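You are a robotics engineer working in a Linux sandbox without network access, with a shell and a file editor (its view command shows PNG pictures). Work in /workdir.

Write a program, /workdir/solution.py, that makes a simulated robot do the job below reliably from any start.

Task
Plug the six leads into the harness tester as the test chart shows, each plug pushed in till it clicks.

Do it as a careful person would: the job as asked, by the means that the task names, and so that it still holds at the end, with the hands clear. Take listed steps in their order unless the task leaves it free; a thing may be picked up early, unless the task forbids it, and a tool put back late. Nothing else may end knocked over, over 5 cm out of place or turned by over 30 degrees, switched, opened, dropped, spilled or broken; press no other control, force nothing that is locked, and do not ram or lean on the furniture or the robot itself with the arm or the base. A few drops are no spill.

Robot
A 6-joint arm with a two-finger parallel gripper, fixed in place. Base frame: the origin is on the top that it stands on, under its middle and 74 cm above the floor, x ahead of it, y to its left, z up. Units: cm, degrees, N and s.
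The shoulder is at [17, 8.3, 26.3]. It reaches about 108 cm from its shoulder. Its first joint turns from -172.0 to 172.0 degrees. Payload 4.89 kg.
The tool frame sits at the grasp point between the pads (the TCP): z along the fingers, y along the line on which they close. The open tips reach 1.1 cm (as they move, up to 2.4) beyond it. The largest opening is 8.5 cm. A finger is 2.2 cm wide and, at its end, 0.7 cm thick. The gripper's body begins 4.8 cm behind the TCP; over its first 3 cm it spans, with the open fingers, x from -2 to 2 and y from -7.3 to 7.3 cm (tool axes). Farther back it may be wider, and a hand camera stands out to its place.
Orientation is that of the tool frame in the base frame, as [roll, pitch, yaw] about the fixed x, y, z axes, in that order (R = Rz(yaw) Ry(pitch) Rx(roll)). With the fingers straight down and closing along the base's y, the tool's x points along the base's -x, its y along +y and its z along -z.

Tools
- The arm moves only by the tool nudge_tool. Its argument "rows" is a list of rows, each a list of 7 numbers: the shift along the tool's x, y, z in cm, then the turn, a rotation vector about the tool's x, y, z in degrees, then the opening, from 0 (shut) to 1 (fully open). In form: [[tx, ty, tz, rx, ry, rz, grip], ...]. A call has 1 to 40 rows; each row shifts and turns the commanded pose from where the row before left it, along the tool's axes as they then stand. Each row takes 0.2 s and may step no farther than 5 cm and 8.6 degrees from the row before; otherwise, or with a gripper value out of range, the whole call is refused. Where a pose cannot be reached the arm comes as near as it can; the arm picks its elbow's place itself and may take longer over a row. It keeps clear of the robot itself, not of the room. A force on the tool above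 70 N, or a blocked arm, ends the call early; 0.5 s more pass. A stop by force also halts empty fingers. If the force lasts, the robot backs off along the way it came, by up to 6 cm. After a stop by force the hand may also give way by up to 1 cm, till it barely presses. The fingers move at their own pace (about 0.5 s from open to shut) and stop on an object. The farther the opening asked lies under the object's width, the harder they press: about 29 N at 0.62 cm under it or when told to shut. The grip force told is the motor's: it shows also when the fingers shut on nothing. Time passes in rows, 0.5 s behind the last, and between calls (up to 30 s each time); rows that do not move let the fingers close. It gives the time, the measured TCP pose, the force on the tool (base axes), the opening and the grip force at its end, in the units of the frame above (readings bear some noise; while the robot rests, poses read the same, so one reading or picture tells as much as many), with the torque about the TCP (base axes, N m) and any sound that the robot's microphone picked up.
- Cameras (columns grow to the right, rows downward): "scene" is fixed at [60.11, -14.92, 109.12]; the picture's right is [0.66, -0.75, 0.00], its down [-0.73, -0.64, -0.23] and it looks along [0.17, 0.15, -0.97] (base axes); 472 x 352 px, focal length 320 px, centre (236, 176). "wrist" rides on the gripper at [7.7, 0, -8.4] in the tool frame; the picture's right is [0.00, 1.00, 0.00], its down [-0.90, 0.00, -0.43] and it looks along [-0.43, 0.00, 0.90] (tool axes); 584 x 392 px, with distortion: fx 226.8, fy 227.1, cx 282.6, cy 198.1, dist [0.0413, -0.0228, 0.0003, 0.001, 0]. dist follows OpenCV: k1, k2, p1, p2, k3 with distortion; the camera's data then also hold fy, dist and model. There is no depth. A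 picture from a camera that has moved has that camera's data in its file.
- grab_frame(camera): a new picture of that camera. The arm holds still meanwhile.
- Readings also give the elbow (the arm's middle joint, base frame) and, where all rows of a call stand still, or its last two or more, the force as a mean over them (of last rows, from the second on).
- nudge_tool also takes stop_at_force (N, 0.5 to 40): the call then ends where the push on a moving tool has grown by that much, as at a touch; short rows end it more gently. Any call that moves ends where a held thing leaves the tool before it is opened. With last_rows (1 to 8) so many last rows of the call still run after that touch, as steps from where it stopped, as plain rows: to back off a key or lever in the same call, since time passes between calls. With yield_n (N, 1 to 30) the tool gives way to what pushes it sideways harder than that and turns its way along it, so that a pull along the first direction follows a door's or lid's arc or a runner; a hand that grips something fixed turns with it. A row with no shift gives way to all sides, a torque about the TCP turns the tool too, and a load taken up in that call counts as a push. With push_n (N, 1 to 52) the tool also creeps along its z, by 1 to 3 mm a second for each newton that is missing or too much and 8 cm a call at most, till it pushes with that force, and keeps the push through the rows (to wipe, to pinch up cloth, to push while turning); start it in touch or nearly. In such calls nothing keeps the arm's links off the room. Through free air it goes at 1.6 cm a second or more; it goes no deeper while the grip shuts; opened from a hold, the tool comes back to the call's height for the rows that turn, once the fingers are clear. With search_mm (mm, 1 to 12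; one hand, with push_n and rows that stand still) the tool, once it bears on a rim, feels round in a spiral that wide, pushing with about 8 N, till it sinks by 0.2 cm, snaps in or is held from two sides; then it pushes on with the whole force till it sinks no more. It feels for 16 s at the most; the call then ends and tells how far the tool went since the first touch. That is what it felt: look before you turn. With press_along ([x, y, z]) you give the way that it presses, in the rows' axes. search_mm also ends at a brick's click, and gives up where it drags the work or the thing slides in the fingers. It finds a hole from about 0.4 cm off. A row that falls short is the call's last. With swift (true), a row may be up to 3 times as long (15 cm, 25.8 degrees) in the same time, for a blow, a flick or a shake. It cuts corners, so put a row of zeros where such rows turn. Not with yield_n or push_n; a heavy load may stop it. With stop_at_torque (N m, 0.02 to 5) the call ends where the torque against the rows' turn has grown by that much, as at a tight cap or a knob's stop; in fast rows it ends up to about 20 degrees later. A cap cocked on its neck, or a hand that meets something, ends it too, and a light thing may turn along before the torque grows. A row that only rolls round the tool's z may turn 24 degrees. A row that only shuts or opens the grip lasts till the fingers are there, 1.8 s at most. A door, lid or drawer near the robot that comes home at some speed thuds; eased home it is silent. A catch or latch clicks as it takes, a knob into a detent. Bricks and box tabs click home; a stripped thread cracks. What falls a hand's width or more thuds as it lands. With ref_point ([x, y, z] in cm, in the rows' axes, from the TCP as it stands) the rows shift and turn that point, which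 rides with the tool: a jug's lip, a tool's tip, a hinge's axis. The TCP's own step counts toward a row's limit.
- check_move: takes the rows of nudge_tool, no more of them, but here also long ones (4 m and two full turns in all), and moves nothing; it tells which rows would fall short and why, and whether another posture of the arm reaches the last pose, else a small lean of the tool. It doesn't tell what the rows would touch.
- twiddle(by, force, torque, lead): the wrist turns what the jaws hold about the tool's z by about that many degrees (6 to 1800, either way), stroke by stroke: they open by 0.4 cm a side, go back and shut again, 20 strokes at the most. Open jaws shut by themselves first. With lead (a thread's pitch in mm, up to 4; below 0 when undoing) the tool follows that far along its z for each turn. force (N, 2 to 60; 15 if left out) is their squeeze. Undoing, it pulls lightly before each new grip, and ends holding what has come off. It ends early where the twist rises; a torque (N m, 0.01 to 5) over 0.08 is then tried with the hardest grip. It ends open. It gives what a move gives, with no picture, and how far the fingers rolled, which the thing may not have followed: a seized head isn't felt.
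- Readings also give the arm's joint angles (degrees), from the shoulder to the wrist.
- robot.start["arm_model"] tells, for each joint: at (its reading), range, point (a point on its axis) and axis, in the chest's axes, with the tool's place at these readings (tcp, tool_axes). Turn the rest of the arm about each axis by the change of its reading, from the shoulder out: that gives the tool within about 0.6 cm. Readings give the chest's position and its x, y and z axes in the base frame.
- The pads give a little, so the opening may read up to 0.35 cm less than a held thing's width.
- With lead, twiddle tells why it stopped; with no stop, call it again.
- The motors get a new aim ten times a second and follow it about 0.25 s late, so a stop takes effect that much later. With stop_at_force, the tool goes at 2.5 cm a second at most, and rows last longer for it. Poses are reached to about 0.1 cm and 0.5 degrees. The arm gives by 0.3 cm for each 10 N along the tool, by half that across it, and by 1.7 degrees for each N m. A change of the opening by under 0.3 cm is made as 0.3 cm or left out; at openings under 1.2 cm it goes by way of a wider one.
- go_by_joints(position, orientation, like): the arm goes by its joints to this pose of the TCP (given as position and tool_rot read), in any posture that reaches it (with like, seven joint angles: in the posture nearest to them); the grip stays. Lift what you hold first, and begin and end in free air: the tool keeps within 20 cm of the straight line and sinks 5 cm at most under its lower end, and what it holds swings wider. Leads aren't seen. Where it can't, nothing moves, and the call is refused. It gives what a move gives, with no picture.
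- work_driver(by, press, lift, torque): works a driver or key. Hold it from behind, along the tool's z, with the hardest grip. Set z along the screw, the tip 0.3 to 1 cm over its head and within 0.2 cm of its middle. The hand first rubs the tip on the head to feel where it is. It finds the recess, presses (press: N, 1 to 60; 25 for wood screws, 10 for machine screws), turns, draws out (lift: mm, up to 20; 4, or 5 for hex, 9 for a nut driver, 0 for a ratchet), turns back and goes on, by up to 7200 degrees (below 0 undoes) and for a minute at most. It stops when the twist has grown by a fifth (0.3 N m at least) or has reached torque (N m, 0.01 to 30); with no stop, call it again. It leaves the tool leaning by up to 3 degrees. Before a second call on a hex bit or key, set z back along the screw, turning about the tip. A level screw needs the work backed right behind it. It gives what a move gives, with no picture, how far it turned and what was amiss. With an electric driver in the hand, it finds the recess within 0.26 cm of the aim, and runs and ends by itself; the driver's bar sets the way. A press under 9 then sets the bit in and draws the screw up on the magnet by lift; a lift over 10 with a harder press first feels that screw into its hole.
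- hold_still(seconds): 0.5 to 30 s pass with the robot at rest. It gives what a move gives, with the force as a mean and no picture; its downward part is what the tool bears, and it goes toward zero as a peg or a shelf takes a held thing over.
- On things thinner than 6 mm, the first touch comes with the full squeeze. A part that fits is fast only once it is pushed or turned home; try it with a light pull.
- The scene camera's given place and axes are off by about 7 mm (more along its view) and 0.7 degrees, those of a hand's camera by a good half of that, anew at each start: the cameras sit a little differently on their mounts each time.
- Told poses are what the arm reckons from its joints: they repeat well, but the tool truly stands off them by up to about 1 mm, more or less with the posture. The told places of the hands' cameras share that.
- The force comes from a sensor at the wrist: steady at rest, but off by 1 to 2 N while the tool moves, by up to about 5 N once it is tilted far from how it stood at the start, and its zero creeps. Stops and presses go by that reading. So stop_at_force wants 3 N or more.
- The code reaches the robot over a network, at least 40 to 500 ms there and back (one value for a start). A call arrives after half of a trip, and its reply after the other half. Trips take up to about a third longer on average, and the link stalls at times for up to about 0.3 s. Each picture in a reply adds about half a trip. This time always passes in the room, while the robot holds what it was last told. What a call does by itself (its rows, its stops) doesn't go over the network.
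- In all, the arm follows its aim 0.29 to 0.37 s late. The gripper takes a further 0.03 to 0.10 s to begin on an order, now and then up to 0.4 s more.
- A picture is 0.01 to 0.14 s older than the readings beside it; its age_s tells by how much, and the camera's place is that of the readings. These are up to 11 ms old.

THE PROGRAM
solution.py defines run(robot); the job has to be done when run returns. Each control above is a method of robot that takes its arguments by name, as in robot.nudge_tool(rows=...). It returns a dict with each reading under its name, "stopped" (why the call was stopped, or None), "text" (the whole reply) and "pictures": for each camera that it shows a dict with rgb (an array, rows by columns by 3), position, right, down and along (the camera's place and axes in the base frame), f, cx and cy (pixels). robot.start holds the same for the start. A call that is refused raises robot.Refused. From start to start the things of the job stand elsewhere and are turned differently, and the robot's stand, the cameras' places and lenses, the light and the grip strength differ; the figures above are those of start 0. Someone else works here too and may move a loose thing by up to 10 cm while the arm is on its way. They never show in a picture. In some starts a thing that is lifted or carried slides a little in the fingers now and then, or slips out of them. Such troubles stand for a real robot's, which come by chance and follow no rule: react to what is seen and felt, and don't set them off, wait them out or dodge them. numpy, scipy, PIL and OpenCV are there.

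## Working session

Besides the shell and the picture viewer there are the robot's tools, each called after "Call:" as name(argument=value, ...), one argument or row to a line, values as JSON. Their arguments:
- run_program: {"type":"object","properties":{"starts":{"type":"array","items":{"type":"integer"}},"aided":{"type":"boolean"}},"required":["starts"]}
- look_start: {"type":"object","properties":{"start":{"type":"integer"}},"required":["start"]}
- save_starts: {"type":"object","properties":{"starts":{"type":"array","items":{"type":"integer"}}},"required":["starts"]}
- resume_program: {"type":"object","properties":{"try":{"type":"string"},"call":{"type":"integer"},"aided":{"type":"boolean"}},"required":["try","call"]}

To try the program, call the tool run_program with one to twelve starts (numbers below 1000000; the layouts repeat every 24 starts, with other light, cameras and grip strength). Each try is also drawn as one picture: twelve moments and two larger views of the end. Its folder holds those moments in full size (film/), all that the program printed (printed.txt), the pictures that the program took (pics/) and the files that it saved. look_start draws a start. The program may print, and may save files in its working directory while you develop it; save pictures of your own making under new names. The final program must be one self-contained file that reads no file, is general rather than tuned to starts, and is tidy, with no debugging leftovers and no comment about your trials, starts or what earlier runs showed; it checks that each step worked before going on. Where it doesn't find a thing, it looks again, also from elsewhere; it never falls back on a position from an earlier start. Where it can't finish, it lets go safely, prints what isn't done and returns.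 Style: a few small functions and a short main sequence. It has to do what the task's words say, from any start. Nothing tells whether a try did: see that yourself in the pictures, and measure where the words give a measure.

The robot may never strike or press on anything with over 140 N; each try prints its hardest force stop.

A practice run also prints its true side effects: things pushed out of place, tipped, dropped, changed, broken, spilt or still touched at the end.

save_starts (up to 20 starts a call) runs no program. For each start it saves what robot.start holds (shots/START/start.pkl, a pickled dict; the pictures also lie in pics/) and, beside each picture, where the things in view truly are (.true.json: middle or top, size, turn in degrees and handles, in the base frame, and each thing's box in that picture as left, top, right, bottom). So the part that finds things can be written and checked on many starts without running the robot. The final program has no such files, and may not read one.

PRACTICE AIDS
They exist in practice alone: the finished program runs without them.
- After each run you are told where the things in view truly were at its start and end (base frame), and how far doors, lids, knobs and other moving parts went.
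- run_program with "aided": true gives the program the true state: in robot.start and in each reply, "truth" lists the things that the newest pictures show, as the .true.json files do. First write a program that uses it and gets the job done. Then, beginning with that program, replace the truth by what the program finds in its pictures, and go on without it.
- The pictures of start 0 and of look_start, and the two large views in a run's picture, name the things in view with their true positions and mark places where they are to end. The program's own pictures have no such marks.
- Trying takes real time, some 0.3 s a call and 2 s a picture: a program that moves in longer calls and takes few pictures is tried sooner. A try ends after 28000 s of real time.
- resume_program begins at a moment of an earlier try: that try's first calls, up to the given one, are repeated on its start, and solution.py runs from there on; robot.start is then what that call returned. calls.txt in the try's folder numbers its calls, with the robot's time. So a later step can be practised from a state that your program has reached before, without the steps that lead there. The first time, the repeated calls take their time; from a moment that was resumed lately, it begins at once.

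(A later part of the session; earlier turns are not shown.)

View /workdir/tmp/a.png

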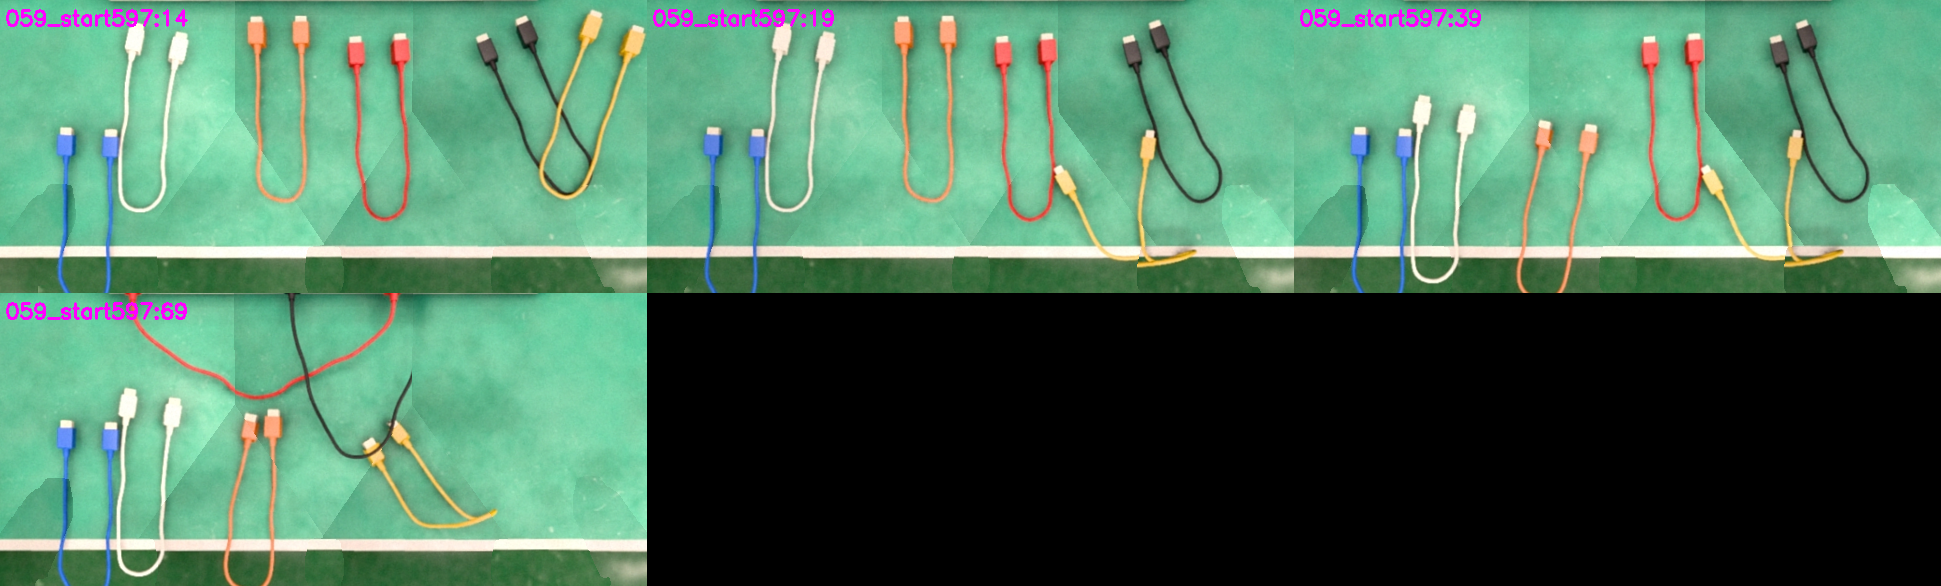

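```bash
cd /workdir && cat p1_base.py p2_tester.py
```

```text
"""Plug six leads into the harness tester as its test chart shows.

Lengths are in cm, angles in degrees. Work is planned in the tester's frame: its origin is on the
bench under the middle of the socket face, x runs from A1 to B6, y into the tester and z up.
"""
import contextlib
import functools
import itertools
import re
from dataclasses import dataclass, replace

import cv2
import numpy as np
from scipy.ndimage import gaussian_filter1d, map_coordinates
from scipy.optimize import least_squares
from scipy.spatial.transform import Rotation

CHART = {"red": ("A1", "B2"), "blue": ("A2", "B1"), "yellow": ("A3", "B4"),
         "white": ("A4", "B5"), "orange": ("A5", "B6"), "black": ("A6", "B3")}
COLOUR_OF = {name: colour for colour, names in CHART.items() for name in names}

# The tester: its case, the two blue panels on its face and the sockets.
CASE_HALF, CASE_DEPTH, CASE_TOP = 28.0, 9.0, 10.3
PANEL_X, PANEL_Z = (1.3, 26.7), (2.46, 9.26)
SOCKET_FIRST, SOCKET_PITCH, SOCKET_Z = 3.5, 4.2, 4.65
BENCH_FRONT, BENCH_HALF = -32.0, 50.0

# A plug, from its middle: y points to the nose.
BODY = np.array(list(itertools.product((-0.96, 0.96), (-1.2, 1.4), (-0.8, 0.8))))
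NOSE = np.array(list(itertools.product((-0.7, 0.7), (1.4, 2.25), (-0.5, 0.5))))
BOOT = np.array([(x * r, y, z * r) for y, r in ((-1.2, 0.4), (-2.6, 0.25)) for x in (-1, 1) for z in (-1, 1)])
NOSE_TIP = np.array([0.0, 2.25, 0.0])
PLUG_WIDTH, LYING_Z, SEATED_Y, CABLE_Z, CABLE_LENGTH = 1.9, 0.8, -1.42, 0.25, 39.0
CELL = 0.15

# The arm and its hand.
UPPER_ARM, FOREARM, SIDE_STEP, WRIST_STEP, HAND_LENGTH = 42.5, 39.2, 13.4, 10.0, 24.2
BASE_ROOM, FOREARM_ROOM = 16.5, 10.0
FULL_OPEN, TIP, PAD_HALF = 8.5, 2.4, 1.1
CAMERA = np.array([7.7, 0.0, -8.4])
UP = np.array([0.0, 0.0, 1.0])

# Getting about: heights clear of all leads, a pose that every other is reached from, and places to look from.
SAFE_Z, APPROACH, CARRY_Z, HANG_Z = 8.5, 6.5, 8.0, 37.0
HUB = (np.array([0.0, -20.0, 14.0]), np.array([0.0, 0.0, 25.0]))
SURVEY = [(0, -19, 28), (-23, -19, 28), (23, -19, 28), (12, -27, 28), (-12, -27, 28), (-36, -10, 28), (36, -10, 28),
          (-12, -8, 22), (12, -8, 22)]

# The tilts of the hand, its (skew, roll) and the (front, lift) of its fingertips with which a plug may be held.
TILTS = (22, 32, 10, 40, 47)
TWISTS = ((0, 0), (-14, 0), (14, 0), (0, -18), (0, 18), (0, -32), (0, 32))
HOLDS = ((0.85, 0.2), (0.85, 0.5), (0.3, 0.2), (0.3, 0.5))

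# The (tilt, front, opening) with which a plug may be taken by its front or by its nose alone.
FRONT_HOLDS = ((0, 2.0, 2.7), (22, 2.0, 2.7), (40, 2.0, 2.7), (0, 2.8, 2.6), (22, 2.8, 2.6), (0, 3.7, 2.1), (12, 3.7, 2.1))

# The opening with which the fingers fill a lead's bend, their tilt, and how far to the front its plugs may be drawn.
HOOK_OPENING, HOOK_TILT, PARKING_Y = 3.4, -12, -24.0

# Offsets (x, z, roll) at which a plug is aimed till it enters, and how far a seated plug may seem to stand out.
AIMS = [(0, 0, 0), (0, 0.27, 0), (0, -0.25, 0), (0, 0, -4), (0, 0, 4), (-0.16, 0, 0), (0.16, 0, 0),
        (0, 0.55, 0), (0, -0.5, 0), (0, 0, -8), (0, 0, 8)]
FLUSH = 0.22
ROUNDS = 4


class Trouble(Exception):
    """A step did not work."""


# ---------------------------------------------------------------- geometry

def turn(axes, angles):
    return Rotation.from_euler(axes, angles, degrees=True).as_matrix()


def corners(box):
    return np.array(list(itertools.product(*box)))


def cost_of(option):
    return option[0]


def wrap(angle):
    return (angle + 180.0) % 360.0 - 180.0


FINGERS_DOWN = np.array([[0.0, 1.0, 0.0], [1.0, 0.0, 0.0], [0.0, 0.0, -1.0]])


def hand_axes(angles):
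    """Tool axes for (heading, roll, tilt); at zero the fingers hang down, camera toward the tester."""
    return turn("ZYX", angles) @ FINGERS_DOWN


def hand_angles(axes, near):
    """The angles for some tool axes, the heading counted within half a turn of a given one."""
    heading, roll, tilt = Rotation.from_matrix(axes @ FINGERS_DOWN.T).as_euler("ZYX", degrees=True)
    return np.array([near + wrap(heading - near), roll, tilt])


def in_steps(path, step, swing):
    """A path of (place, angles) poses, filled in so that no pose lies more than a step and a swing from the next."""
    poses = [np.array(path[0], float)]
    for goal in path[1:]:
        shift, change = goal - poses[-1]
        count = max(np.linalg.norm(shift) / step, abs(change).sum() / swing, 1)
        poses += list(np.linspace(poses[-1], goal, int(np.ceil(count)) + 1)[1:])
    return poses


def socket_place(name):
    number = int(name[1])
    side, steps = (-1, 6 - number) if name[0] == "A" else (1, number - 1)
    return np.array([side * (SOCKET_FIRST + SOCKET_PITCH * steps), 0.0, SOCKET_Z])


@dataclass
class View:
    """A picture with its camera's place and axes (right, down, along) in some frame."""
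    picture: dict
    place: np.ndarray
    axes: np.ndarray

    @classmethod
    def of(cls, picture, tester=(0, 0, 0), mount=(0,) * 6):
        """The view in the frame of a tester at (x, y, yaw), with the camera mount's error taken out."""
        axes = np.column_stack([picture["right"], picture["down"], picture["along"]])
        place = picture["position"] + axes @ mount[:3] - [tester[0], tester[1], 0]
        back = turn("z", -tester[2])
        return cls(picture, back @ place, back @ axes @ Rotation.from_rotvec(mount[3:], degrees=True).as_matrix())

    def pixels(self, points):
        pic = self.picture
        local = (points - self.place) @ self.axes
        x, y = np.moveaxis(local[..., :2] / np.maximum(local[..., 2:], 1e-3), -1, 0).clip(-3, 3)
        k1, k2, p1, p2, _ = pic.get("dist", np.zeros(5))
        r2 = np.minimum(x * x + y * y, 2.8)
        gain = 1 + k1 * r2 + k2 * r2 * r2
        return np.stack([pic["f"] * (x * gain + 2 * p1 * x * y + p2 * (r2 + 2 * x * x)) + pic["cx"],
                         pic.get("fy", pic["f"]) * (y * gain + p1 * (r2 + 2 * y * y) + 2 * p2 * x * y) + pic["cy"]], -1)

    def sees(self, points, border=6):
        pixels = self.pixels(points)
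        size = np.array(self.picture["rgb"].shape[1::-1])
        return ((pixels > border) & (pixels < size - border)).all(-1)

    def flatten(self, image, xs, ys, z):
        """The image as it falls on the level plane at height z."""
        x, y = np.meshgrid(xs, ys)
        pixels = self.pixels(np.stack([x, y, np.full_like(x, z)], -1)).astype(np.float32)
        return cv2.remap(image, pixels[..., 0], pixels[..., 1], cv2.INTER_LINEAR)


# ---------------------------------------------------------------- the arm

class Arm:
    """Moves and pictures in the tester's frame."""

    def __init__(self, robot):
        self.robot = robot
        self.reply = robot.start
        self.tester = np.zeros(3)
        self.mount = np.zeros(6)
        self.mount_sides = []
        self.white = np.full(3, 180.0)
        self.hand = None
        self.opening = FULL_OPEN
        self.sounds = []
        self.shoulder = np.add(robot.start["chest position"], robot.start["arm_model"]["point"][0])

    def pose(self):
        back, joints = turn("z", -self.tester[2]), self.reply["joint angles"]
        place = back @ (np.array(self.reply["position"]) - [*self.tester[:2], 0])
        return place, hand_angles(back @ turn("xyz", self.reply["tool_rot"]), joints[0] + 90 - joints[-1] - self.tester[2])

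    def from_shoulder(self, points):
        """Points of the tester's frame as offsets from the shoulder, in the base's axes."""
        return points @ turn("z", self.tester[2]).T + [*self.tester[:2], 0] - self.shoulder

    def in_reach(self, place, angles, margin=0.25):
        """Whether the arm takes this pose in its working posture: not stretched or folded too far, and clear of the tester."""
        axes = turn("z", self.tester[2]) @ hand_axes(angles)
        wrist = self.from_shoulder(place) - HAND_LENGTH * axes[:, 2]
        radius = np.hypot(*wrist[:2])
        if radius < 2 * SIDE_STEP:
            return False
        swing = np.arctan2(wrist[1], wrist[0]) - np.arcsin(SIDE_STEP / radius)
        side = np.array([-np.sin(swing), np.cos(swing), 0.0])
        link = np.cross(axes[:, 2], side)
        link /= np.linalg.norm(link)
        forearm_end = wrist - SIDE_STEP * side - WRIST_STEP * link
        housing = (forearm_end - 3 * side + self.shoulder - [*self.tester[:2], 0]) @ turn("z", self.tester[2])
        if np.linalg.norm(housing - housing.clip([-CASE_HALF, 0, 0], [CASE_HALF, 25, CASE_TOP])) < FOREARM_ROOM:
            return False
        span = np.linalg.norm(forearm_end)
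        last_joint = np.degrees(np.arctan2(link @ axes[:, 1], -link @ axes[:, 0]))
        unwound = np.degrees(swing) + 90 - self.tester[2] - angles[0]
        return 17.5 < span < UPPER_ARM + FOREARM - margin and abs(unwound + wrap(last_joint - unwound)) < 171

    def rows(self, poses):
        """Rows that lead from each pose to the next."""
        rows = []
        for (start, start_angles), (end, end_angles) in zip(poses, poses[1:]):
            back = hand_axes(start_angles).T
            spin = Rotation.from_matrix(back @ hand_axes(end_angles)).as_rotvec(degrees=True)
            rows.append([*(back @ (end - start)).tolist(), *spin.tolist(), self.opening / FULL_OPEN])
        return rows

    def call(self, control, **arguments):
        """Use one of the robot's controls, and note the clicks of plugs going in and coming out."""
        try:
            reply = getattr(self.robot, control)(**arguments)
        except self.robot.Refused as refusal:
            raise Trouble(f"a call was refused: {refusal}") from refusal
        self.sounds += re.findall("snap|pop", " ".join(re.findall("heard:.*", reply["text"])))
        return reply

    def can_follow(self, path):
        rows = self.rows(in_steps([self.pose(), *path], 8.0, 16.0))
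        return "would fall short" not in self.call("check_move", rows=rows[:40])["text"]

    def move(self, *path, step=4.0, force=None):
        """Follow a path. With a force limit, say whether it got to the end; else it has to get there."""
        poses = in_steps([self.pose(), *path], step, 7.0)
        limit = {"stop_at_force": force} if force else {}
        for first in range(0, len(poses) - 1, 40):
            stretch = poses[first:first + 41]
            self.reply = self.call("nudge_tool", rows=self.rows(stretch), **limit)
            off, askew = np.subtract(self.pose(), stretch[-1])
            arrived = np.linalg.norm(off) < 0.8 and abs(wrap(askew)).max() < 3
            if not force and not arrived:
                raise Trouble("the arm did not get to a pose")
            if self.reply["stopped"] or not arrived:
                return False
        return True

    def shift(self, offset, **options):
        place, angles = self.pose()
        return self.move((place + offset, angles), **options)

    def grip(self, opening):
        self.opening = opening
        self.reply = self.call("nudge_tool", rows=[[0, 0, 0, 0, 0, 0, opening / FULL_OPEN]])
        return self.reply["grip_width"]

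    def picture(self, camera="wrist"):
        return self.call("grab_frame", camera=camera)["pictures"][camera]

    def look(self):
        return View.of(self.picture(), self.tester, self.mount)

    def centre_camera(self, aside):
        """What is midway between the fingers seems so far to the right: the camera is off by that, and so is the tester."""
        self.mount_sides.append(self.mount[0] - aside)
        change = np.median(self.mount_sides) - self.mount[0]
        self.mount[0] += change
        self.tester[:2] += change * turn("z", self.tester[2])[:2, 0]

# ---------------------------------------------------------------- finding the tester

def tester_clues(picture, xs, ys):
    """Maps of where a picture shows the pale case top, the green bench and the blue panels, each at its height."""
    view, rgb = View.of(picture), picture["rgb"].astype(np.float32) + 8
    red, green, blue = np.moveaxis(rgb, -1, 0)
    pale = np.float32((rgb.min(2) > 0.72 * rgb.max(2)) & (green > 90))
    greens = np.float32((green > 1.35 * red) & (green > 1.05 * blue))
    panel = np.float32((blue > 1.25 * red) & (blue > 0.97 * green))
    layers = ((pale - greens - panel, CASE_TOP), (greens - pale, 0.0), (greens * (blue > 0.62 * green), 0.0), (panel, 4.0), (panel, 6.0))
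    return np.array([view.flatten(image, xs, ys, z) for image, z in layers])


def spot_tester(pictures, middle, span, step, yaws):
    """The best (score, pose) about some middle for a case top over panels, with the bench before them."""
    xs, ys = np.array(middle)[:2, None] + np.arange(-span, span + 1, step)
    top, floor, mat, low, high = sum(tester_clues(picture, xs, ys) for picture in pictures)
    parts = ((top, 1.0, (0, CASE_HALF), (0, CASE_DEPTH)), (top, -0.3, (CASE_HALF + 1, CASE_HALF + 5), (0, CASE_DEPTH)),
             (floor, 0.5, (0, CASE_HALF), (-8, -1)), (mat, 1.5, (0, 42), (-29, -1)), (low + high, 0.7, PANEL_X, (-0.6 * step, 0.6 * step)))
    grid = np.stack(np.meshgrid(*[np.arange(-52.0, 53.0, step)] * 2), -1)
    best = (-np.inf, None)
    for yaw in yaws:
        x, y = np.moveaxis(grid @ turn("z", yaw)[:2, :2], -1, 0)
        score = 0
        for image, weight, (x0, x1), (y0, y1) in parts:
            kernel = np.float32((abs(x) >= x0) & (abs(x) <= x1) & (y >= y0) & (y <= y1))
            score = score + weight * cv2.filter2D(image, -1, kernel / kernel.sum(), borderType=cv2.BORDER_CONSTANT)
        row, column = np.unravel_index(score.argmax(), score.shape)
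        if score[row, column] > best[0]:
            best = (score[row, column], np.array([xs[column], ys[row], wrap(yaw)]))
    return best


def search_tester(pictures, near=None):
    """The score and the rough pose of the tester in the base frame, from all of some pictures."""
    if near is None:
        near = spot_tester(pictures, (0, 0), 140.0, 2.0, np.arange(-180.0, 180.0, 6.0))[1]
    return spot_tester(pictures, near, 56.0, 1.0, near[2] + np.arange(-8.0, 8.5))


def panel_outline():
    """Points on the outlines of the blue panels, and their outward normals."""
    marks = []
    for side in (-1, 1):
        for x in np.linspace(PANEL_X[0] + 0.8, PANEL_X[1] - 0.8, 24):
            marks += [(side * x, 0, PANEL_Z[0], 0, 0, -1), (side * x, 0, PANEL_Z[1], 0, 0, 1)]
        for z in np.linspace(PANEL_Z[0] + 0.7, PANEL_Z[1] - 0.7, 10):
            marks += [(side * PANEL_X[0], 0, z, -side, 0, 0), (side * PANEL_X[1], 0, z, side, 0, 0)]
    return np.hsplit(np.array(marks, float), 2)


def panel_edges(view, reach):
    """Where the outline truly lies in a view: its points, their pixels and the edges' normals."""
    points, outward = panel_outline()
    pixels = view.pixels(points)
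    normals = (view.pixels(points + 0.05 * np.cross(outward, [0, 1, 0])) - pixels)[:, ::-1] * [1, -1]
    normals /= np.linalg.norm(normals, axis=1, keepdims=True) + 1e-9
    scale = (normals * (view.pixels(points + 0.05 * outward) - pixels)).sum(1) / 0.05
    normals *= np.sign(scale)[:, None]
    steps = np.arange(-reach, reach + 0.01, 0.1)
    line = pixels[:, None] + steps[:, None] * normals[:, None]
    red = cv2.GaussianBlur(view.picture["rgb"][..., 0].astype(np.float32), (0, 0), 0.7 if reach < 5 else 1.5)
    rise = np.gradient(map_coordinates(red, [line[..., 1], line[..., 0]], order=3, mode="nearest"), 0.1, axis=1)
    good = (rise.max(1) > 8) & (abs(scale) > 2.5) & view.sees(points, 8)
    return points[good], (pixels + steps[rise.argmax(1), None] * normals)[good], normals[good]


def fit_tester(arm, pictures):
    """Fit the tester's pose and the camera mount's error to the panel outlines; gives the share that fits."""
    guess = np.r_[arm.tester, arm.mount]
    for reach in (12, 8, 4, 2):
        edges = [panel_edges(View.of(p, guess[:3], guess[3:]), reach) for p in pictures]

        def misses(x):
            off = [((View.of(p, x[:3], x[3:]).pixels(points) - pixels) * normals).sum(1)
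                   for p, (points, pixels, normals) in zip(pictures, edges)]
            return np.concatenate(off + [0.3 * x[3:]] * 25)

        fit = least_squares(misses, guess, loss="cauchy", f_scale=reach / 4)
        guess = fit.x
    arm.tester, arm.mount = guess[:3], guess[3:]
    off = fit.fun[:-6 * 25]
    return (abs(off) < 1).sum() / max(len(off), 60 * len(pictures))


def rough_tester(arm):
    """Look for the tester with both cameras; while it shows poorly, look on from higher up, turning the hand."""
    pictures = list(arm.robot.start["pictures"].values())
    place, angles = arm.pose()
    for swing in (0, -75, 75):
        if search_tester(pictures)[0] > 5:
            break
        arm.move(([*place[:2], 48.0], arm.pose()[1]), ([*place[:2], 48.0], angles + [swing, 0, 0]))
        pictures.append(arm.picture())
    return search_tester(pictures)[1]


def calibrate(arm):
    """Measure the tester and the camera's mount from several views of the socket face."""
    arm.tester = rough_tester(arm)
    place, angles = arm.pose()
    arm.move(([np.clip(place[0], -15, 10), min(place[1], -18), place[2]], angles), ([0, -24, 22], (0, 0, 50)))
    pictures = [arm.picture()]
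    arm.tester = search_tester(pictures, arm.tester)[1]
    if fit_tester(arm, pictures) < 0.5:
        raise Trouble("the tester's face was not recognised")
    top = np.array([[x, 2.0, CASE_TOP] for x in range(-24, 25)])
    columns, rows = View.of(pictures[0], arm.tester, arm.mount).pixels(top).round().astype(int).T
    arm.white = np.median(pictures[0]["rgb"][rows, columns], axis=0)
    for pose in (([-12, -13, 9], (-30, 0, 55)), ([-16, -12, 8], (0, 0, 25)), ([-2, -12, 8], (35, 0, 35)),
                 ([2, -13, 8], (0, 0, 65)), ([8, -12, 8], (-35, 0, 35)), ([18, -12, 8], (0, 0, 25))):
        if arm.in_reach(*pose) and arm.can_follow([pose]):
            arm.move(pose)
            pictures.append(arm.picture())
            share = fit_tester(arm, pictures)
    if len(pictures) < 4 or share < 0.7:
        raise Trouble("the tester could not be measured")
    arm.hand = own_hand(pictures, arm.white)
    arm.move(HUB)
```

```bash
cd /workdir && cat p3_see.py
```

```text
# ---------------------------------------------------------------- finding plugs

@dataclass
class Plug:
    """A plug's middle and its (heading, roll, pitch); at zero it lies flat, nose toward the tester."""
    colour: str
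    place: np.ndarray
    angles: np.ndarray
    match: float = 0.0

    @property
    def axes(self):
        return turn("ZYX", self.angles)

    def points(self, local):
        return self.place + np.asarray(local) @ self.axes.T


def colour_masks(rgb, white):
    """Which pixels show the bench, a plug's pale nose, and each lead's colour."""
    rgb = cv2.GaussianBlur(np.float32(rgb * 200.0 / white), (0, 0), 0.6)
    hue, strength, value = np.moveaxis(cv2.cvtColor(rgb, cv2.COLOR_RGB2HSV), -1, 0)
    green = rgb[..., 1] - rgb[..., 0]
    teal = (hue > 120) & (hue < 192)
    green /= max(np.median(np.append(green[teal & (green > 25)], 55.0)), 35.0)
    vivid = (strength > 0.42) & (value > 28)
    return {"bench": teal & (green > 0.4) & (strength > 0.27),
            "nose": (strength < 0.27) & (value > 100),
            "white": (strength < 0.25) & (value > 68),
            "black": (green <= 0.4) & (value < 100) & (strength * value < 30) & (green > -0.25),
            "red": vivid & ((hue > 330) | (hue < 15)), "orange": vivid & (hue >= 15) & (hue < 37),
            "yellow": vivid & (hue >= 37) & (hue < 85), "blue": vivid & (hue > 198) & (hue < 250) & (strength * value > 30)}


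def own_hand(pictures, white):
    """The pixels that the open hand covers: low in the picture, and never the bench."""
    free = np.any([colour_masks(p["rgb"], white)["bench"] for p in pictures], axis=0)
    free[:len(free) // 2] = True
    hand = cv2.morphologyEx(np.uint8(~free), cv2.MORPH_OPEN, np.ones((5, 5)))
    return cv2.dilate(hand, np.ones((9, 9))) > 0


def cover(pixels, grid, bloom=0.0):
    """How far each point of a grid lies inside the hull of some pixels, from 0 to 1."""
    hull = pixels[cv2.convexHull(np.float32(pixels), returnPoints=False)[:, 0]]
    normals = (np.roll(hull, -1, 0) - hull)[:, ::-1] * [1, -1]
    normals /= np.linalg.norm(normals, axis=1, keepdims=True) + 1e-9
    outside = (normals @ grid.T - (hull * normals).sum(1)[:, None]).max(0)
    return np.clip(0.5 + (bloom - outside) / 2, 0, 1)


class Sight:
    """A view sorted by colour. What the hand, the tester and seated plugs cover is left out."""

    def __init__(self, view, white, hidden, seated=()):
        self.view = view
        pic = view.picture
        self.grid = np.stack(np.meshgrid(*map(np.arange, pic["rgb"].shape[1::-1])), -1).astype(float)
        lens = np.array([[pic["f"], 0, pic["cx"]], [0, pic["fy"], pic["cy"]], [0, 0, 1]])
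        flat = cv2.undistortPoints(self.grid.reshape(-1, 1, 2), lens, np.array(pic["dist"])).reshape(self.grid.shape)
        rays = np.dstack([flat, np.ones(flat.shape[:2])]) @ view.axes.T
        front = view.place[1] - view.place[2] * rays[..., 1] / np.minimum(rays[..., 2], -1e-3)
        shown = ~hidden & (front > BENCH_FRONT) & (front < 20) & ((flat ** 2).sum(-1) < 2.2)
        boxes = [((-CASE_HALF - 0.4, -0.15, -1), (CASE_HALF + 0.4, 25, CASE_TOP + 0.3))]
        boxes += [(socket_place(name) - [1.2, 2.9, 1.1], socket_place(name) + [1.2, 0, 1.1]) for name in seated]
        for box in boxes:
            ends = [(np.array(corner) - view.place) / (rays + 1e-9) for corner in box]
            shown &= np.minimum(*ends).max(-1).clip(0) >= np.maximum(*ends).min(-1)
        masks = colour_masks(pic["rgb"], white)
        masks.update({f"about {colour}": cv2.dilate(np.uint8(masks[colour]), np.ones((5, 5))) > 0 for colour in CHART},
                     shown=shown, clutter=~masks["bench"])
        self.masks = {name: cv2.GaussianBlur(np.float32(mask & shown), (0, 0), 0.7) for name, mask in masks.items()}

    def shows(self, name, points):
        """How much of a mask lies in line with each point."""
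        pixels = self.view.pixels(points)
        return map_coordinates(self.masks[name], [pixels[..., 1], pixels[..., 0]], order=1)


class Patch:
    """The pixels of a sight around a plug, to compare poses of that plug with."""

    def __init__(self, sight, plug):
        self.view = view = sight.view
        middle = view.pixels(plug.place)
        half = 3.2 * view.picture["f"] / max((plug.place - view.place) @ view.axes[:, 2], 4.0)
        (left, top), (right, bottom) = np.maximum([middle - half, middle + half], 0).astype(int)
        step = 1 + int(half > 45)
        window = np.s_[top:bottom:step, left:right:step]
        self.grid = sight.grid[window].reshape(-1, 2)
        self.body, self.nose, bench, shown = (sight.masks[name][window].ravel()
                                              for name in (plug.colour, "nose", "bench", "shown"))
        self.weight = np.maximum(np.minimum(self.body + self.nose + bench, 1), 0.25) * (shown > 0.9)
        self.pale = plug.colour == "white"

    def draw(self, plug, bloom):
        """How much the plug's body and its nose would cover each pixel."""
        body, boot, nose = (cover(self.view.pixels(plug.points(part)), self.grid, bloom) for part in (BODY, BOOT, NOSE))
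        body = np.maximum(body, boot)
        if self.pale:
            return np.maximum(body, nose), self.nose
        if (self.view.place - plug.place) @ plug.axes[:, 1] > NOSE[0, 1]:
            return body * (1 - nose), nose
        return body, nose * (1 - body)

    def misses(self, plug, bloom):
        body, nose = self.draw(plug, bloom)
        return np.r_[self.weight * (body - self.body), 0.7 * self.weight * (nose - self.nose)]

    def match(self, plug, bloom):
        """About 0.9 where a plug lies just so, and under 0.5 where none does."""
        body, nose = self.draw(plug, bloom)
        near = cover(self.view.pixels(plug.points(corners(((-1.3, 1.3), (-2.2, 2.7), (-0.8, 0.8))))), self.grid)
        wrong = near * (abs(body - self.body) + 1.5 * np.maximum(nose - self.nose, 0))
        return (self.weight * (body - wrong)).sum() / max(body.sum(), 30.0)


def fit_plug(sights, plug, free=("across", "along", "heading")):
    """Fit the named coordinates of a plug, and the pictures' bloom, to its outline in the sights."""
    patches = [Patch(sight, plug) for sight in sights]
    names = ("across", "along", "up", "heading", "roll", "pitch")
    spread = np.diag([1, 1, 1, 30, 30, 30.0])[[names.index(name) for name in free]]

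    def moved(change):
        shift, swing = np.split(change[1:] @ spread, 2)
        return Plug(plug.colour, plug.points(shift), wrap(plug.angles + swing)), np.tanh(3 * change[0]) * ("up" in free)

    def misses(change):
        return np.concatenate([patch.misses(*moved(change)) for patch in patches] + [3 * change])

    fitted, bloom = moved(least_squares(misses, np.zeros(len(free) + 1), xtol=3e-3, ftol=2e-4, max_nfev=20).x)
    fitted.match = np.mean([patch.match(fitted, bloom) for patch in patches])
    return fitted


@functools.lru_cache
def plug_stencils(heading):
    """Weights for a lead's colour and for pale pixels that add up to 1 over a plug lying with this heading."""
    grid = np.stack(np.meshgrid(*[np.arange(-24, 25) * CELL] * 2), -1) @ turn("z", heading)[:2, :2]
    x, y = abs(grid[..., 0]), grid[..., 1]
    body, nose = (x < 0.95) & (y > -1.2) & (y < 1.4), (x < 0.7) & (y > 1.5) & (y < 2.25)
    boot = (x < 0.3) & (y > -3.2) & (y < -1.2)
    bare = ((x > 0.6) & (x < 1.2) & (y > -2.8) & (y < -1.7)) | ((x < 0.7) & (y > 2.7) & (y < 3.3))
    own = 0.55 * body / body.sum() + 0.2 * boot / boot.sum() - 0.3 * bare / bare.sum()
    return np.float32(own), np.float32(0.25 * nose / nose.sum())


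def guess_plugs(sight, colour, near, span):
    """Rough poses of up to four plugs within some span of a place."""
    xs, ys = np.array(near)[:2, None] + np.arange(-span - 3.6, span + 3.6, CELL)
    own = sight.view.flatten(sight.masks[colour], xs, ys, 1.2)
    rows, columns = np.nonzero(cv2.GaussianBlur(own, (0, 0), 0.6 / CELL)[24:-24, 24:-24] > 0.5)
    if not len(rows):
        return []
    xs, ys = xs[columns.min():columns.max() + 49], ys[rows.min():rows.max() + 49]
    flats = [sight.view.flatten(sight.masks[name], xs, ys, 1.2) for name in (colour, "nose")]
    headings = np.arange(-180, 180, 15)
    scores = np.array([sum(cv2.matchTemplate(flat, stencil, cv2.TM_CCORR)
                           for flat, stencil in zip(flats, plug_stencils(heading))) for heading in headings])
    heading, y, x = np.meshgrid(headings, ys[24:-24], xs[24:-24], indexing="ij")
    guesses = []
    while len(guesses) < 4 and scores.max() > 0.5:
        at = np.unravel_index(scores.argmax(), scores.shape)
        guesses.append(Plug(colour, np.array([x[at], y[at], LYING_Z]), np.array([heading[at], 0.0, 0.0]), scores[at]))
        apart = np.hypot(x[0] - x[at], y[0] - y[at])
        scores[(apart < 1.4) & (abs(wrap(headings - heading[at])) < 100)[:, None, None]] = 0
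        if guesses[-1].match > 0.85 and colour != "white":
            scores[:, apart < 1.4] = 0
    return guesses


def find_plugs(sight, colour):
    """The plugs of one colour that a sight shows on the bench."""
    guesses = guess_plugs(sight, colour, sight.view.place, 30.0)
    return distinct([fit_plug([sight], guess) for guess in guesses if abs(guess.place[0]) < BENCH_HALF])


def measure_plug(sights, plug):
    """A plug from close sights: lying flat, or raised and leaning where that fits clearly better."""
    guesses = [(guess, sight.view.place) for sight in sights for guess in guess_plugs(sight, plug.colour, plug.place, 2.2)]
    flats = distinct([fit_plug(sights, guess) for guess in [plug] + [guess for guess, _ in guesses]])
    flats = sorted(flats, key=lambda flat: np.linalg.norm(flat.place - plug.place) - 3 * flat.match)[:1]
    if not flats or flats[0].match < 0.6:
        patches = [Patch(sight, plug) for sight in sights]
        lifted = [Plug(plug.colour, guess.place + rise * (eye - guess.place) / (eye[2] - LYING_Z), guess.angles)
                  for guess, eye in guesses for rise in np.arange(0, 4.1, 0.5)]
        start = max(lifted + flats, key=lambda guess: sum(patch.match(guess, 0) for patch in patches), default=plug)
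    else:
        start = flats[0]
    leaning = fit_plug(sights, start, ("across", "along", "up", "heading", "roll", "pitch"))
    leaning.angles[1] *= abs(leaning.angles[1]) > 15
    leaning.place[2] = max(leaning.place[2] - 0.1, LYING_Z)
    is_raised = leaning.place[2] > LYING_Z + 0.3 or leaning.angles[1] != 0 or not -4.5 < leaning.angles[2] < 9
    return leaning if not flats or is_raised and leaning.match > flats[0].match + 0.02 else flats[0]


def distinct(plugs):
    """The best of some finds that are not the same plug, the clearest first."""
    kept = []
    for plug in sorted(plugs, key=lambda plug: -plug.match):
        if plug.match > 0.4 and all(np.linalg.norm(plug.place - other.place) > 1.6 for other in kept):
            kept.append(plug)
    return kept


def socket_gap(sights, socket):
    """How far the rear edge of the plug in a socket lies behind that of a seated one, or None where it is empty."""
    gaps = np.arange(-0.85, 0.86, 0.03)
    top = [[(x, SEATED_Y + BODY[0, 1] - gap, 0.8) for x in np.linspace(-1.3, 1.3, 27)] for gap in gaps]
    seen = np.min([sight.shows(COLOUR_OF[socket], socket_place(socket) + top) for sight in sights], axis=0).mean(1)
    body = seen[:15].mean()
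    return gaps[15:][np.argmax(np.r_[seen[15:-1], 0] < 0.7 * body)] if body > 0.4 else None


def socket_skew(sights, socket):
    """How far the boot of the plug in a socket stands off the socket's axis."""
    boot = lattice(((-0.9, 0.9), (-3.9, -3.3), (0, 0)), (37, 5, 1))
    seen = sum(sight.shows(COLOUR_OF[socket], socket_place(socket) + boot) for sight in sights)
    return abs(seen @ boot[:, 0]) / max(seen.sum(), 1)


def trace_cable(sights, plug, length):
    """Points a centimetre apart on the cable behind a plug, each with its heading and how well it shows."""
    point = np.array([*plug.points([0, -2.2, 0])[:2], CABLE_Z])
    heading, bend, trail = plug.angles[0] + 180, 0.0, []
    for _ in range(length):
        bends = np.arange(-40.0, 41.0, 4.0)
        ways = np.radians(heading + bends[:, None] * np.linspace(1, 1.4, 8))
        ahead = point + np.cumsum(0.25 * np.stack([-np.sin(ways), np.cos(ways), 0 * ways], -1), axis=1)
        seen = sum(s.shows(plug.colour, ahead) + 0.3 * s.shows("clutter", ahead) for s in sights)
        seen /= 1.3 * np.maximum(sum(s.shows("shown", ahead) for s in sights), 1)
        best = np.argmax(gaussian_filter1d(seen.mean(1), 1.5) - 0.002 * abs(bends - 0.6 * bend))
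        point, bend = ahead[best, 3], bends[best]
        heading += bend
        trail.append((point, heading, seen[best, 2:5].mean()))
        if len(trail) > 4 and max(step[2] for step in trail[-5:]) < 0.35:
            break
    while trail and trail[-1][2] < 0.6:
        trail.pop()
    return trail


def clutter(sights, points, but=None):
    """The share of the points at which something may be, other than the lead of one colour."""
    bare = np.max([s.shows("bench", points) + (s.shows(f"about {but}", points) if but else 0) for s in sights], axis=0)
    return np.mean(np.max([s.shows("clutter", points) for s in sights], axis=0) * np.clip(1 - bare, 0, 1))


def course(sights, plugs):
    """Close points along some plugs and along their cables, till past the middle of each."""
    lines = [[plug.points([0, y, 0]) for y in (1.2, -1.0)] + [point for point, _, _ in trace_cable(sights, plug, 23)]
             for plug in plugs]
    return np.concatenate([np.linspace(*pair, 10) for line in lines for pair in zip(line, line[1:])])


def is_upper(sights, at, lines):
    """Whether the first of two crossing lines of points keeps its colour better than the second."""
    view = max(sights, key=lambda s: s.shows("shown", at[None])[0] / np.linalg.norm(at - s.view.place)).view
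    image, usual, close = np.float32(view.picture["rgb"]), [], []
    for line in lines:
        pixels, apart = np.float32(view.pixels(line)), np.linalg.norm(line - at, axis=1)
        tones = cv2.remap(image, pixels[None], None, cv2.INTER_LINEAR)[0]
        usual.append(np.median(tones[apart < 2.5], axis=0))
        close.append(tones[apart < 0.7] - usual[-1])
    return (close[0] @ (usual[1] - usual[0])).max() < (close[1] @ (usual[0] - usual[1])).max()


def crossings(sights, found):
    """The colours (upper, lower) at all crossings of the leads that some plugs belong to."""
    courses = [(colour, course(sights, plugs)) for colour, plugs in found.items() if plugs]
    pairs = []
    for (one, line), (other, other_line) in itertools.combinations(courses, 2):
        apart = np.linalg.norm(line[:, None, :2] - other_line[:, :2], axis=2).min(1)
        while apart.min() < 0.12:
            at = line[apart.argmin()]
            pairs.append((one, other) if is_upper(sights, at, (line, other_line)) else (other, one))
            apart[np.linalg.norm(line - at, axis=1) < 1.5] = np.inf
    return pairs


def other_leads(sights, points, plug):
    """The share of the points at which all sights show the same lead, other than a plug's own; its nose does not count."""
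    nose = np.max([cover(s.view.pixels(plug.points(NOSE)), s.view.pixels(points), 2.0) for s in sights], axis=0)
    shows = [np.min([s.shows(other, points) for s in sights], axis=0) * (1 - nose * (other == "white"))
             for other in CHART if other != plug.colour]
    return np.max(shows, axis=0).mean()


def is_straddled(sight, plug):
    """Whether another lead runs along over a plug's rear. Shadows there come out black, so black has to run all along."""
    top = plug.points(lattice(((-0.8, 0.8), (-1.0, 0.6), (0.8, 0.8)), (17, 5, 1))).reshape(17, 5, 3)
    shares = {other: (sight.shows(other, top) * (1 - sight.shows(plug.colour, top))).mean(0) for other in CHART}
    return any(shares[other][:5 if other == "black" else 2].min() > 0.1 for other in CHART if other != plug.colour)


@functools.lru_cache
def cable_stencil(heading):
    """Weights for a lead's colour that add up to 1 over a piece of cable with this heading."""
    x, y = np.moveaxis(abs(np.stack(np.meshgrid(*[np.arange(-10, 11) * CELL] * 2), -1) @ turn("z", heading)[:2, :2]), -1, 0)
    line, flanks = (x < 0.16) & (y < 1.2), (x > 0.55) & (x < 0.85) & (y < 1.2)
    return np.float32(line / line.sum() - flanks / flanks.sum())


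def cable_pieces(sights, colour):
    """Points about a centimetre apart at which the sights agree on a lead's cable, each with the cable's heading."""
    xs, ys = np.arange(-BENCH_HALF, BENCH_HALF, CELL), np.arange(BENCH_FRONT, 3, CELL)
    finds = []
    for z in np.arange(CABLE_Z, SOCKET_Z, 0.7):
        own, shown = (sum(s.view.flatten(s.masks[name], xs, ys, z) for s in sights) for name in (colour, "shown"))
        for heading in range(0, 180, 12):
            scores = cv2.filter2D(own / np.maximum(shown, 2), -1, cable_stencil(heading)) - 0.03 * z
            finds += [(scores[row, column], xs[column], ys[row], z, heading) for row, column in np.argwhere(scores > 0.55)]
    finds, pieces = np.array(sorted(finds)).reshape(-1, 5), []
    while len(finds):
        pieces.append((finds[-1, 1:4], finds[-1, 4]))
        finds = finds[np.linalg.norm(finds[:, 1:3] - finds[-1, 1:3], axis=1) > 0.9]
    return pieces
```

```bash
cd /workdir && cat p4_bench.py main_a.py dev.py final.sh
```

```text
# ---------------------------------------------------------------- getting about and looking

def lattice(box, counts):
    return np.array(list(itertools.product(*(np.linspace(*side, count) for side, count in zip(box, counts)))))


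def both_sides(points):
    return np.vstack([points, points * [1, -1, 1]])


def raised(pose, height):
    return pose[0] + height * UP, pose[1]


def socket_span(colour):
    return np.linalg.norm(np.subtract(*map(socket_place, CHART[colour])))


def slack(colour, place):
    """How much cable is to spare when a lead runs from one of its sockets by way of some place to the other."""
    return CABLE_LENGTH - sum(np.linalg.norm(place - socket_place(name) + [0, 4, 0]) for name in CHART[colour])


@functools.lru_cache
def hand_points(opening):
    """Points that fill the fingers, their links, the gripper's body and the camera, in the tool frame."""
    gap = opening / 2
    tip = TIP - 1.3 * (opening / FULL_OPEN) ** 2.5
    boxes = (((-1.1, 1.1), (gap, gap + 0.75), (0.5, tip)), ((-1.1, 1.1), (gap, gap + 1.3), (-2.7, 0.5)),
             ((-1.9, 1.9), (0, min(gap + 3.2, 7.3)), (-4.8, -2.7)), ((-2, 2), (0, min(gap + 4.8, 7.3)), (-7.8, -4.8)),
             ((-4, 4), (0, 6), (-22, -7.8)), ((4, 10.2), (0, 2.5), (-12, -6.5)))
    return both_sides(np.vstack([lattice(box, (3, 4, 4)) for box in boxes]))


class Bench:
    """The work place: what is plugged in, where the hand may go, and what the camera finds."""

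    def __init__(self, arm):
        self.arm = arm
        self.seated = set()
        self.last_seen = {}
        self.loose = {}
        self.mirages = []
        self.landings = []
        self.chance = np.random.default_rng(0)
        self.hub = {name: arm.reply[reading] for name, reading in
                    (("position", "position"), ("orientation", "tool_rot"), ("like", "joint angles"))}

    def open_sockets(self, colour):
        return [name for name in CHART[colour] if name not in self.seated]

    def loops_around(self, place):
        """The finished leads that hang around a place or close by it."""
        return [colour for colour, (left, right) in CHART.items() if not self.open_sockets(colour)
                and slack(colour, place) > -2.5 and socket_place(left)[0] - 2 < place[0] < socket_place(right)[0] + 2]

    def strains(self, start, end):
        """Whether a move would draw taut a finished lead that hangs around its start."""
        return any(slack(colour, end) < min(slack(colour, start) - 0.3, 1.0) for colour in self.loops_around(start))

    def would_loop(self, plug, place):
        """Whether moving a plug to some place takes it up to or across its lead's other plug, loose or seated."""
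        seats = [(socket_place(name)[0], side) for name, side in zip(CHART[plug.colour], (1, -1)) if name in self.seated]
        if any(side * (place[0] - x) < min(side * (plug.place[0] - x), 2.0) for x, side in seats):
            return True
        sides = [(np.array([plug.place, place]) - other.place) @ other.axes[:, 0] for other in self.loose.get(plug.colour, ())
                 if 1.6 < np.linalg.norm(other.place - plug.place) < 14]
        return any(after * np.sign(before) < min(abs(before), 3.5) for before, after in sides)

    def is_free(self, place, angles, opening, ignore_seated=False):
        """Whether the hand reaches this pose, clear of the robot, the bench, the tester, its chart and seated plugs."""
        points = place + hand_points(opening) @ hand_axes(angles).T
        if not self.arm.in_reach(place, angles) or np.hypot(*self.arm.from_shoulder(points).T[:2]).min() < BASE_ROOM:
            return False
        boxes = [((-CASE_HALF - 0.6, -0.4, 0), (CASE_HALF + 0.6, 25, CASE_TOP + 0.6)), ((-18, 8, 0), (18, 25, 60))]
        boxes += [(socket_place(name) - [half, length, half], socket_place(name) + [half, 0, half])
                  for name in self.seated for half, length in ((1.2, 2.9), (0.8, 5.3)) if not ignore_seated]
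        return points[:, 2].min() > 0 and not any(((points > low) & (points < high)).all(1).any() for low, high in boxes)

    def is_open_way(self, path, opening, ignore_seated=False):
        """Whether the hand is free all along a path of poses."""
        return all(self.is_free(*pose, opening, ignore_seated) for pose in in_steps(path, 2.0, 10.0)[1:])

    def can_take(self, grasp, ignore_seated=False):
        way = grasp.way_in()
        return self.is_free(*way[0], grasp.opening) and self.is_open_way(way, grasp.opening, ignore_seated)

    def times_tried(self, grasp):
        """How often the fingertips have come down in vain about where and how they would for this grasp."""
        tips, across = grasp.landing()
        return sum(np.linalg.norm(tips - old[0]) < 1.2 and abs(across @ old[1]) > 0.985 for old in self.landings)

    def travel(self, goal, opening):
        """Bring the empty hand to a pose above everything on the bench."""
        arm, start = self.arm, self.arm.pose()
        arm.opening = opening
        for between in ([], [HUB], [raised(start, 8), HUB], [raised(start, 8), HUB, raised(goal, 8)]):
            if self.is_open_way([start, *between, goal], opening):
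                return arm.move(*between, goal)
        raise Trouble("there is no way to a pose")

    def go_home(self):
        """Bring the hand back to the hub; from an awkward posture, by the joints."""
        try:
            self.travel(HUB, FULL_OPEN)
        except Trouble:
            self.arm.shift(8 * UP, force=15)
            self.arm.reply = self.arm.call("go_by_joints", **self.hub)

    def look_from(self, camera, at_sockets=False):
        """A sight straight down from this camera place, or from the nearest one that the arm reaches."""
        inward = np.array([-camera[0], -18 - camera[1], 0]) / max(np.hypot(camera[0], 18 + camera[1]), 1)
        for step in range(0, 30, 2):
            for angles in ((0, 0, 25), (0, -15, 25), (0, 15, 25), (0, 0, 40)):
                pose = camera + step * inward - hand_axes(angles) @ CAMERA, angles
                if self.is_free(*pose, FULL_OPEN):
                    self.travel(pose, FULL_OPEN)
                    return Sight(self.arm.look(), self.arm.white, self.arm.hand, () if at_sockets else self.seated)
        raise Trouble("there is no place to look from")

    def loose_plugs(self, colour, finds):
        """The likeliest of some finds, as many as the lead has loose plugs, and noted for the next search."""
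        def belief(plug):
            return plug.match - 0.15 * sum(np.linalg.norm(plug.place - place) < 2 for place in self.mirages)

        plugs = self.loose[colour] = sorted(distinct(finds), key=belief, reverse=True)[:len(self.open_sockets(colour))]
        if plugs:
            self.last_seen[colour] = np.mean([plug.place for plug in plugs], axis=0)
        return plugs, len(plugs) == len(self.open_sockets(colour)) and belief(plugs[-1]) > 0.68

    def find(self, colour):
        """The loose plugs of one colour; looks from place to place till it is sure of all of them or has been to all."""
        near, finds = self.last_seen.get(colour, HUB[0]), []
        first = (near[0], min(near[1] - 3, -8), 27)
        for camera in [first] + sorted(SURVEY, key=lambda camera: abs(camera[0] - first[0])):
            finds += find_plugs(self.look_from(np.array(camera, float)), colour)
            plugs, sure = self.loose_plugs(colour, finds)
            if sure:
                break
        return plugs

    def survey(self, colours):
        """The loose plugs that a sweep along the bench shows, by colour, and its sights."""
        side = 1 if self.arm.pose()[0][0] < 0 else -1
        sights = [self.look_from(np.array(camera, float)) for camera in sorted(SURVEY[:5])[::side]]
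        return {colour: self.loose_plugs(colour, sum((find_plugs(sight, colour) for sight in sights), []))[0]
                for colour in colours}, sights

    def inspect(self, rough):
        """Measure a plug from both of its sides; gives the plug and the two sights."""
        across = turn("z", rough.angles[0])[:, 0]
        above = np.array([rough.place[0], min(rough.place[1] - 2, -4.5 - 6.5 * abs(across[1])), 20.0])
        sights = [self.look_from(above + side * 6.5 * across) for side in (1, -1)]
        plug = measure_plug(sights, rough)
        if plug.match < 0.6:
            self.mirages.append(rough.place)
        return plug, sights

    def look_behind(self, plug):
        """Two wide sights of the bench behind a plug and toward the front."""
        behind = plug.points([0, -8, 0])
        middle = np.array([0.85 * behind[0], (behind[1] - 20) / 2, 26.0])
        return [self.look_from(middle + [side, 0, 0]) for side in (-5, 5)]

    def look_at_sockets(self, names):
        """By socket, how far the plug that sticks in it stands out and askew; empty ones are left out."""
        sights, gaps, skews = {}, {}, {}
        for name in sorted(names, key=lambda name: socket_place(name)[0]):
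            stations = sorted(sorted((-28, -18, -9, 0, 9, 18, 28), key=lambda x: abs(x - socket_place(name)[0]))[:2])
            for x in stations:
                sights[x] = sights.get(x) or self.look_from(np.array([x, -2.5, 19.0]), at_sockets=True)
            pair = [sights[x] for x in stations]
            gap = socket_gap(pair, name)
            log("socket", name, gap and round(gap, 2), truth_near(self, Plug(COLOUR_OF[name], socket_place(name) + [0, SEATED_Y, 0], np.zeros(3))))
            if gap is not None:
                gaps[name], skews[name] = gap, socket_skew(pair, name)
        return gaps, skews

# ---------------------------------------------------------------- the job

def plug_all(bench):
    """Plug in one lead after the other; a lead that will not go in is left for the next round."""
    stuck = set()
    for _ in range(2 * len(CHART)):
        colours = [colour for colour in CHART if bench.open_sockets(colour) and colour not in stuck]
        if not colours:
            break
        colour = next_lead(bench, colours)
        log("LEAD", colour)
        if not all(plug_in(bench, colour) for _ in range(2) if bench.open_sockets(colour)):
            stuck.add(colour)


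def withdraw(bench):
    """Let go and bring the hand clear of the work."""
    with contextlib.suppress(Trouble):
        let_go(bench)
    with contextlib.suppress(Trouble):
        bench.go_home()
        bench.arm.shift(10 * UP)


def run(robot):
    arm = Arm(robot)
    try:
        calibrate(arm)
    except Trouble as trouble:
        print(f"Not done: no lead is plugged in, since {trouble}.")
        return
    bench = Bench(arm)
    with contextlib.suppress(Trouble):
        unweave(bench)
    for _ in range(ROUNDS):
        try:
            plug_all(bench)
            press_flush(bench)
            if check_sockets(bench, COLOUR_OF):
                break
        except Trouble as trouble:
            print(f"Trouble: {trouble}.")
            withdraw(bench)
    withdraw(bench)
    left = [f"{colour} in {name}" for name, colour in COLOUR_OF.items() if name not in bench.seated]
    log("SEATED", len(bench.seated), left)
    print(f"Not done: {', '.join(left)}." if left else "All twelve plugs have clicked in and sit as the chart shows.")
# ---------------------------------------------------------------- dev only
import pickle, time, traceback
np.set_printoptions(suppress=True, linewidth=200)
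CAP = 2800
LOG = open('log.txt', 'w')
class Proxy:
    def __init__(s, robot):
        s._r = robot; s.start = robot.start; s.Refused = robot.Refused; s.n = 0; s.truth = None; s.arm = None; s.calls = 0; s.bench = None
        global PROXY; PROXY = s
    def __getattr__(s, name):
        f = getattr(s._r, name)
        def call(**k):
            r = f(**k); s.calls += 1
            if r.get('clock', 0) > CAP: log('CAPPED', sorted(set(COLOUR_OF) - s.bench.seated)); raise RuntimeError('cap')
            if name == 'grab_frame':
                s.n += 1; s.truth = r.get('truth'); a = s.arm; pic = dict(r['pictures'][k['camera']])
                pic['rgb'] = cv2.imencode('.png', pic['rgb'])[1]
                pickle.dump(dict(pic=pic, truth=s.truth, tester=a.tester, mount=a.mount, white=a.white, seated={n: COLOUR_OF[n] for n in s.bench.seated} if s.bench else {},
                                 reply={x: a.reply[x] for x in ('position', 'tool_rot', 'grip_width', 'clock', 'joint angles')}, call=s.calls), open(f'f{s.n:03d}.pkl', 'wb'))
            elif r.get('stopped') and 'as much as was asked' not in r['stopped']: log('  stopped:', r['stopped'][:150])
            if 'heard' in r['text'] and 'heard: snap\n' not in r['text'] + '\n': log('  ', [l for l in r['text'].split('\n') if 'heard' in l])
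            return r
        return call
_init = Arm.__init__
def _init2(self, robot):
    robot = Proxy(robot); _init(self, robot); robot.arm = self
Arm.__init__ = _init2
_binit = Bench.__init__
def _binit2(self, arm):
    _binit(self, arm); arm.robot.bench = self
    pickle.dump((arm.tester, arm.mount, arm.white, arm.hand), open('calib.pkl', 'wb'))
Bench.__init__ = _binit2
T0 = time.time()
def log(*a):
    LOG.write(f"[c{PROXY.calls} f{PROXY.n} t{PROXY.arm.reply['clock']:.0f} w{time.time()-T0:.0f}] " + ' '.join(map(str, a)) + '\n'); LOG.flush()
def truth_near(bench, plug):
    t = bench.arm.tester; out = []
    for x in PROXY.truth or []:
        if x['name'] == plug.colour + ' plug':
            p = turn('z', -t[2]) @ (np.array(x['centre']) - [t[0], t[1], 0])
            out.append((np.linalg.norm(p - plug.place), f"TRUE d{(p - plug.place).round(2)} yaw {wrap(x['yaw'] - t[2]):.0f} tilt {x['tilt']} z {x.get('foot_top_z')}"))
    return min(out)[1] if out else ''


def resume(robot, rundir, start, seated=None, opening=FULL_OPEN):
    s = pickle.load(open(f'/workdir/shots/{start % 24}/start.pkl', 'rb'))
    for k in ('arm_model', 'chest position'): robot.start.setdefault(k, s[k])
    arm = Arm(robot)
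    arm.tester, arm.mount, arm.white, arm.hand = pickle.load(open(f'/workdir/runs/{rundir}/calib.pkl', 'rb'))
    arm.opening = opening
    bench = Bench(arm); bench.seated = set(seated or ())
    return arm, bench
def feel(arm):
    back = turn('z', -arm.tester[2]); r = arm.reply
    heard = [l for l in r['text'].split('\n') if 'heard' in l or 'sound' in l]
    return f"p{arm.pose()[0].round(2)} a{arm.pose()[1].round(1)} F{(back @ r['wrist_force']).round(1)} T{(back @ r['torque']).round(2)} w{r['grip_width']} {heard}"
#!/bin/bash
# tidy build without logging -> ${1:-solution.py}
cd /workdir; python - ${1:-solution.py} <<'PY'
import sys,re
parts=[]
for f in 'p1_base.py p2_tester.py p3_see.py p4_bench.py p5_handle.py main_a.py'.split():
    s=open(f).read()
    s=re.sub(r'except Trouble as trouble:(\n\s*log\()',r'except Trouble:\1',s)
    parts.append(''.join(l for l in s.splitlines(True) if not re.match(r'\s*log\(',l)).strip('\n'))
open(sys.argv[1],'w').write('\n\n\n'.join(parts)+'\n')
PY
python -m py_compile ${1:-solution.py}; python -m pyflakes ${1:-solution.py}; grep -n 'log(\|truth\|feel(' ${1:-solution.py}; awk 'length>128{print FILENAME": "FNR": "length}' ${1:-solution.py}; wc ${1:-solution.py}
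```

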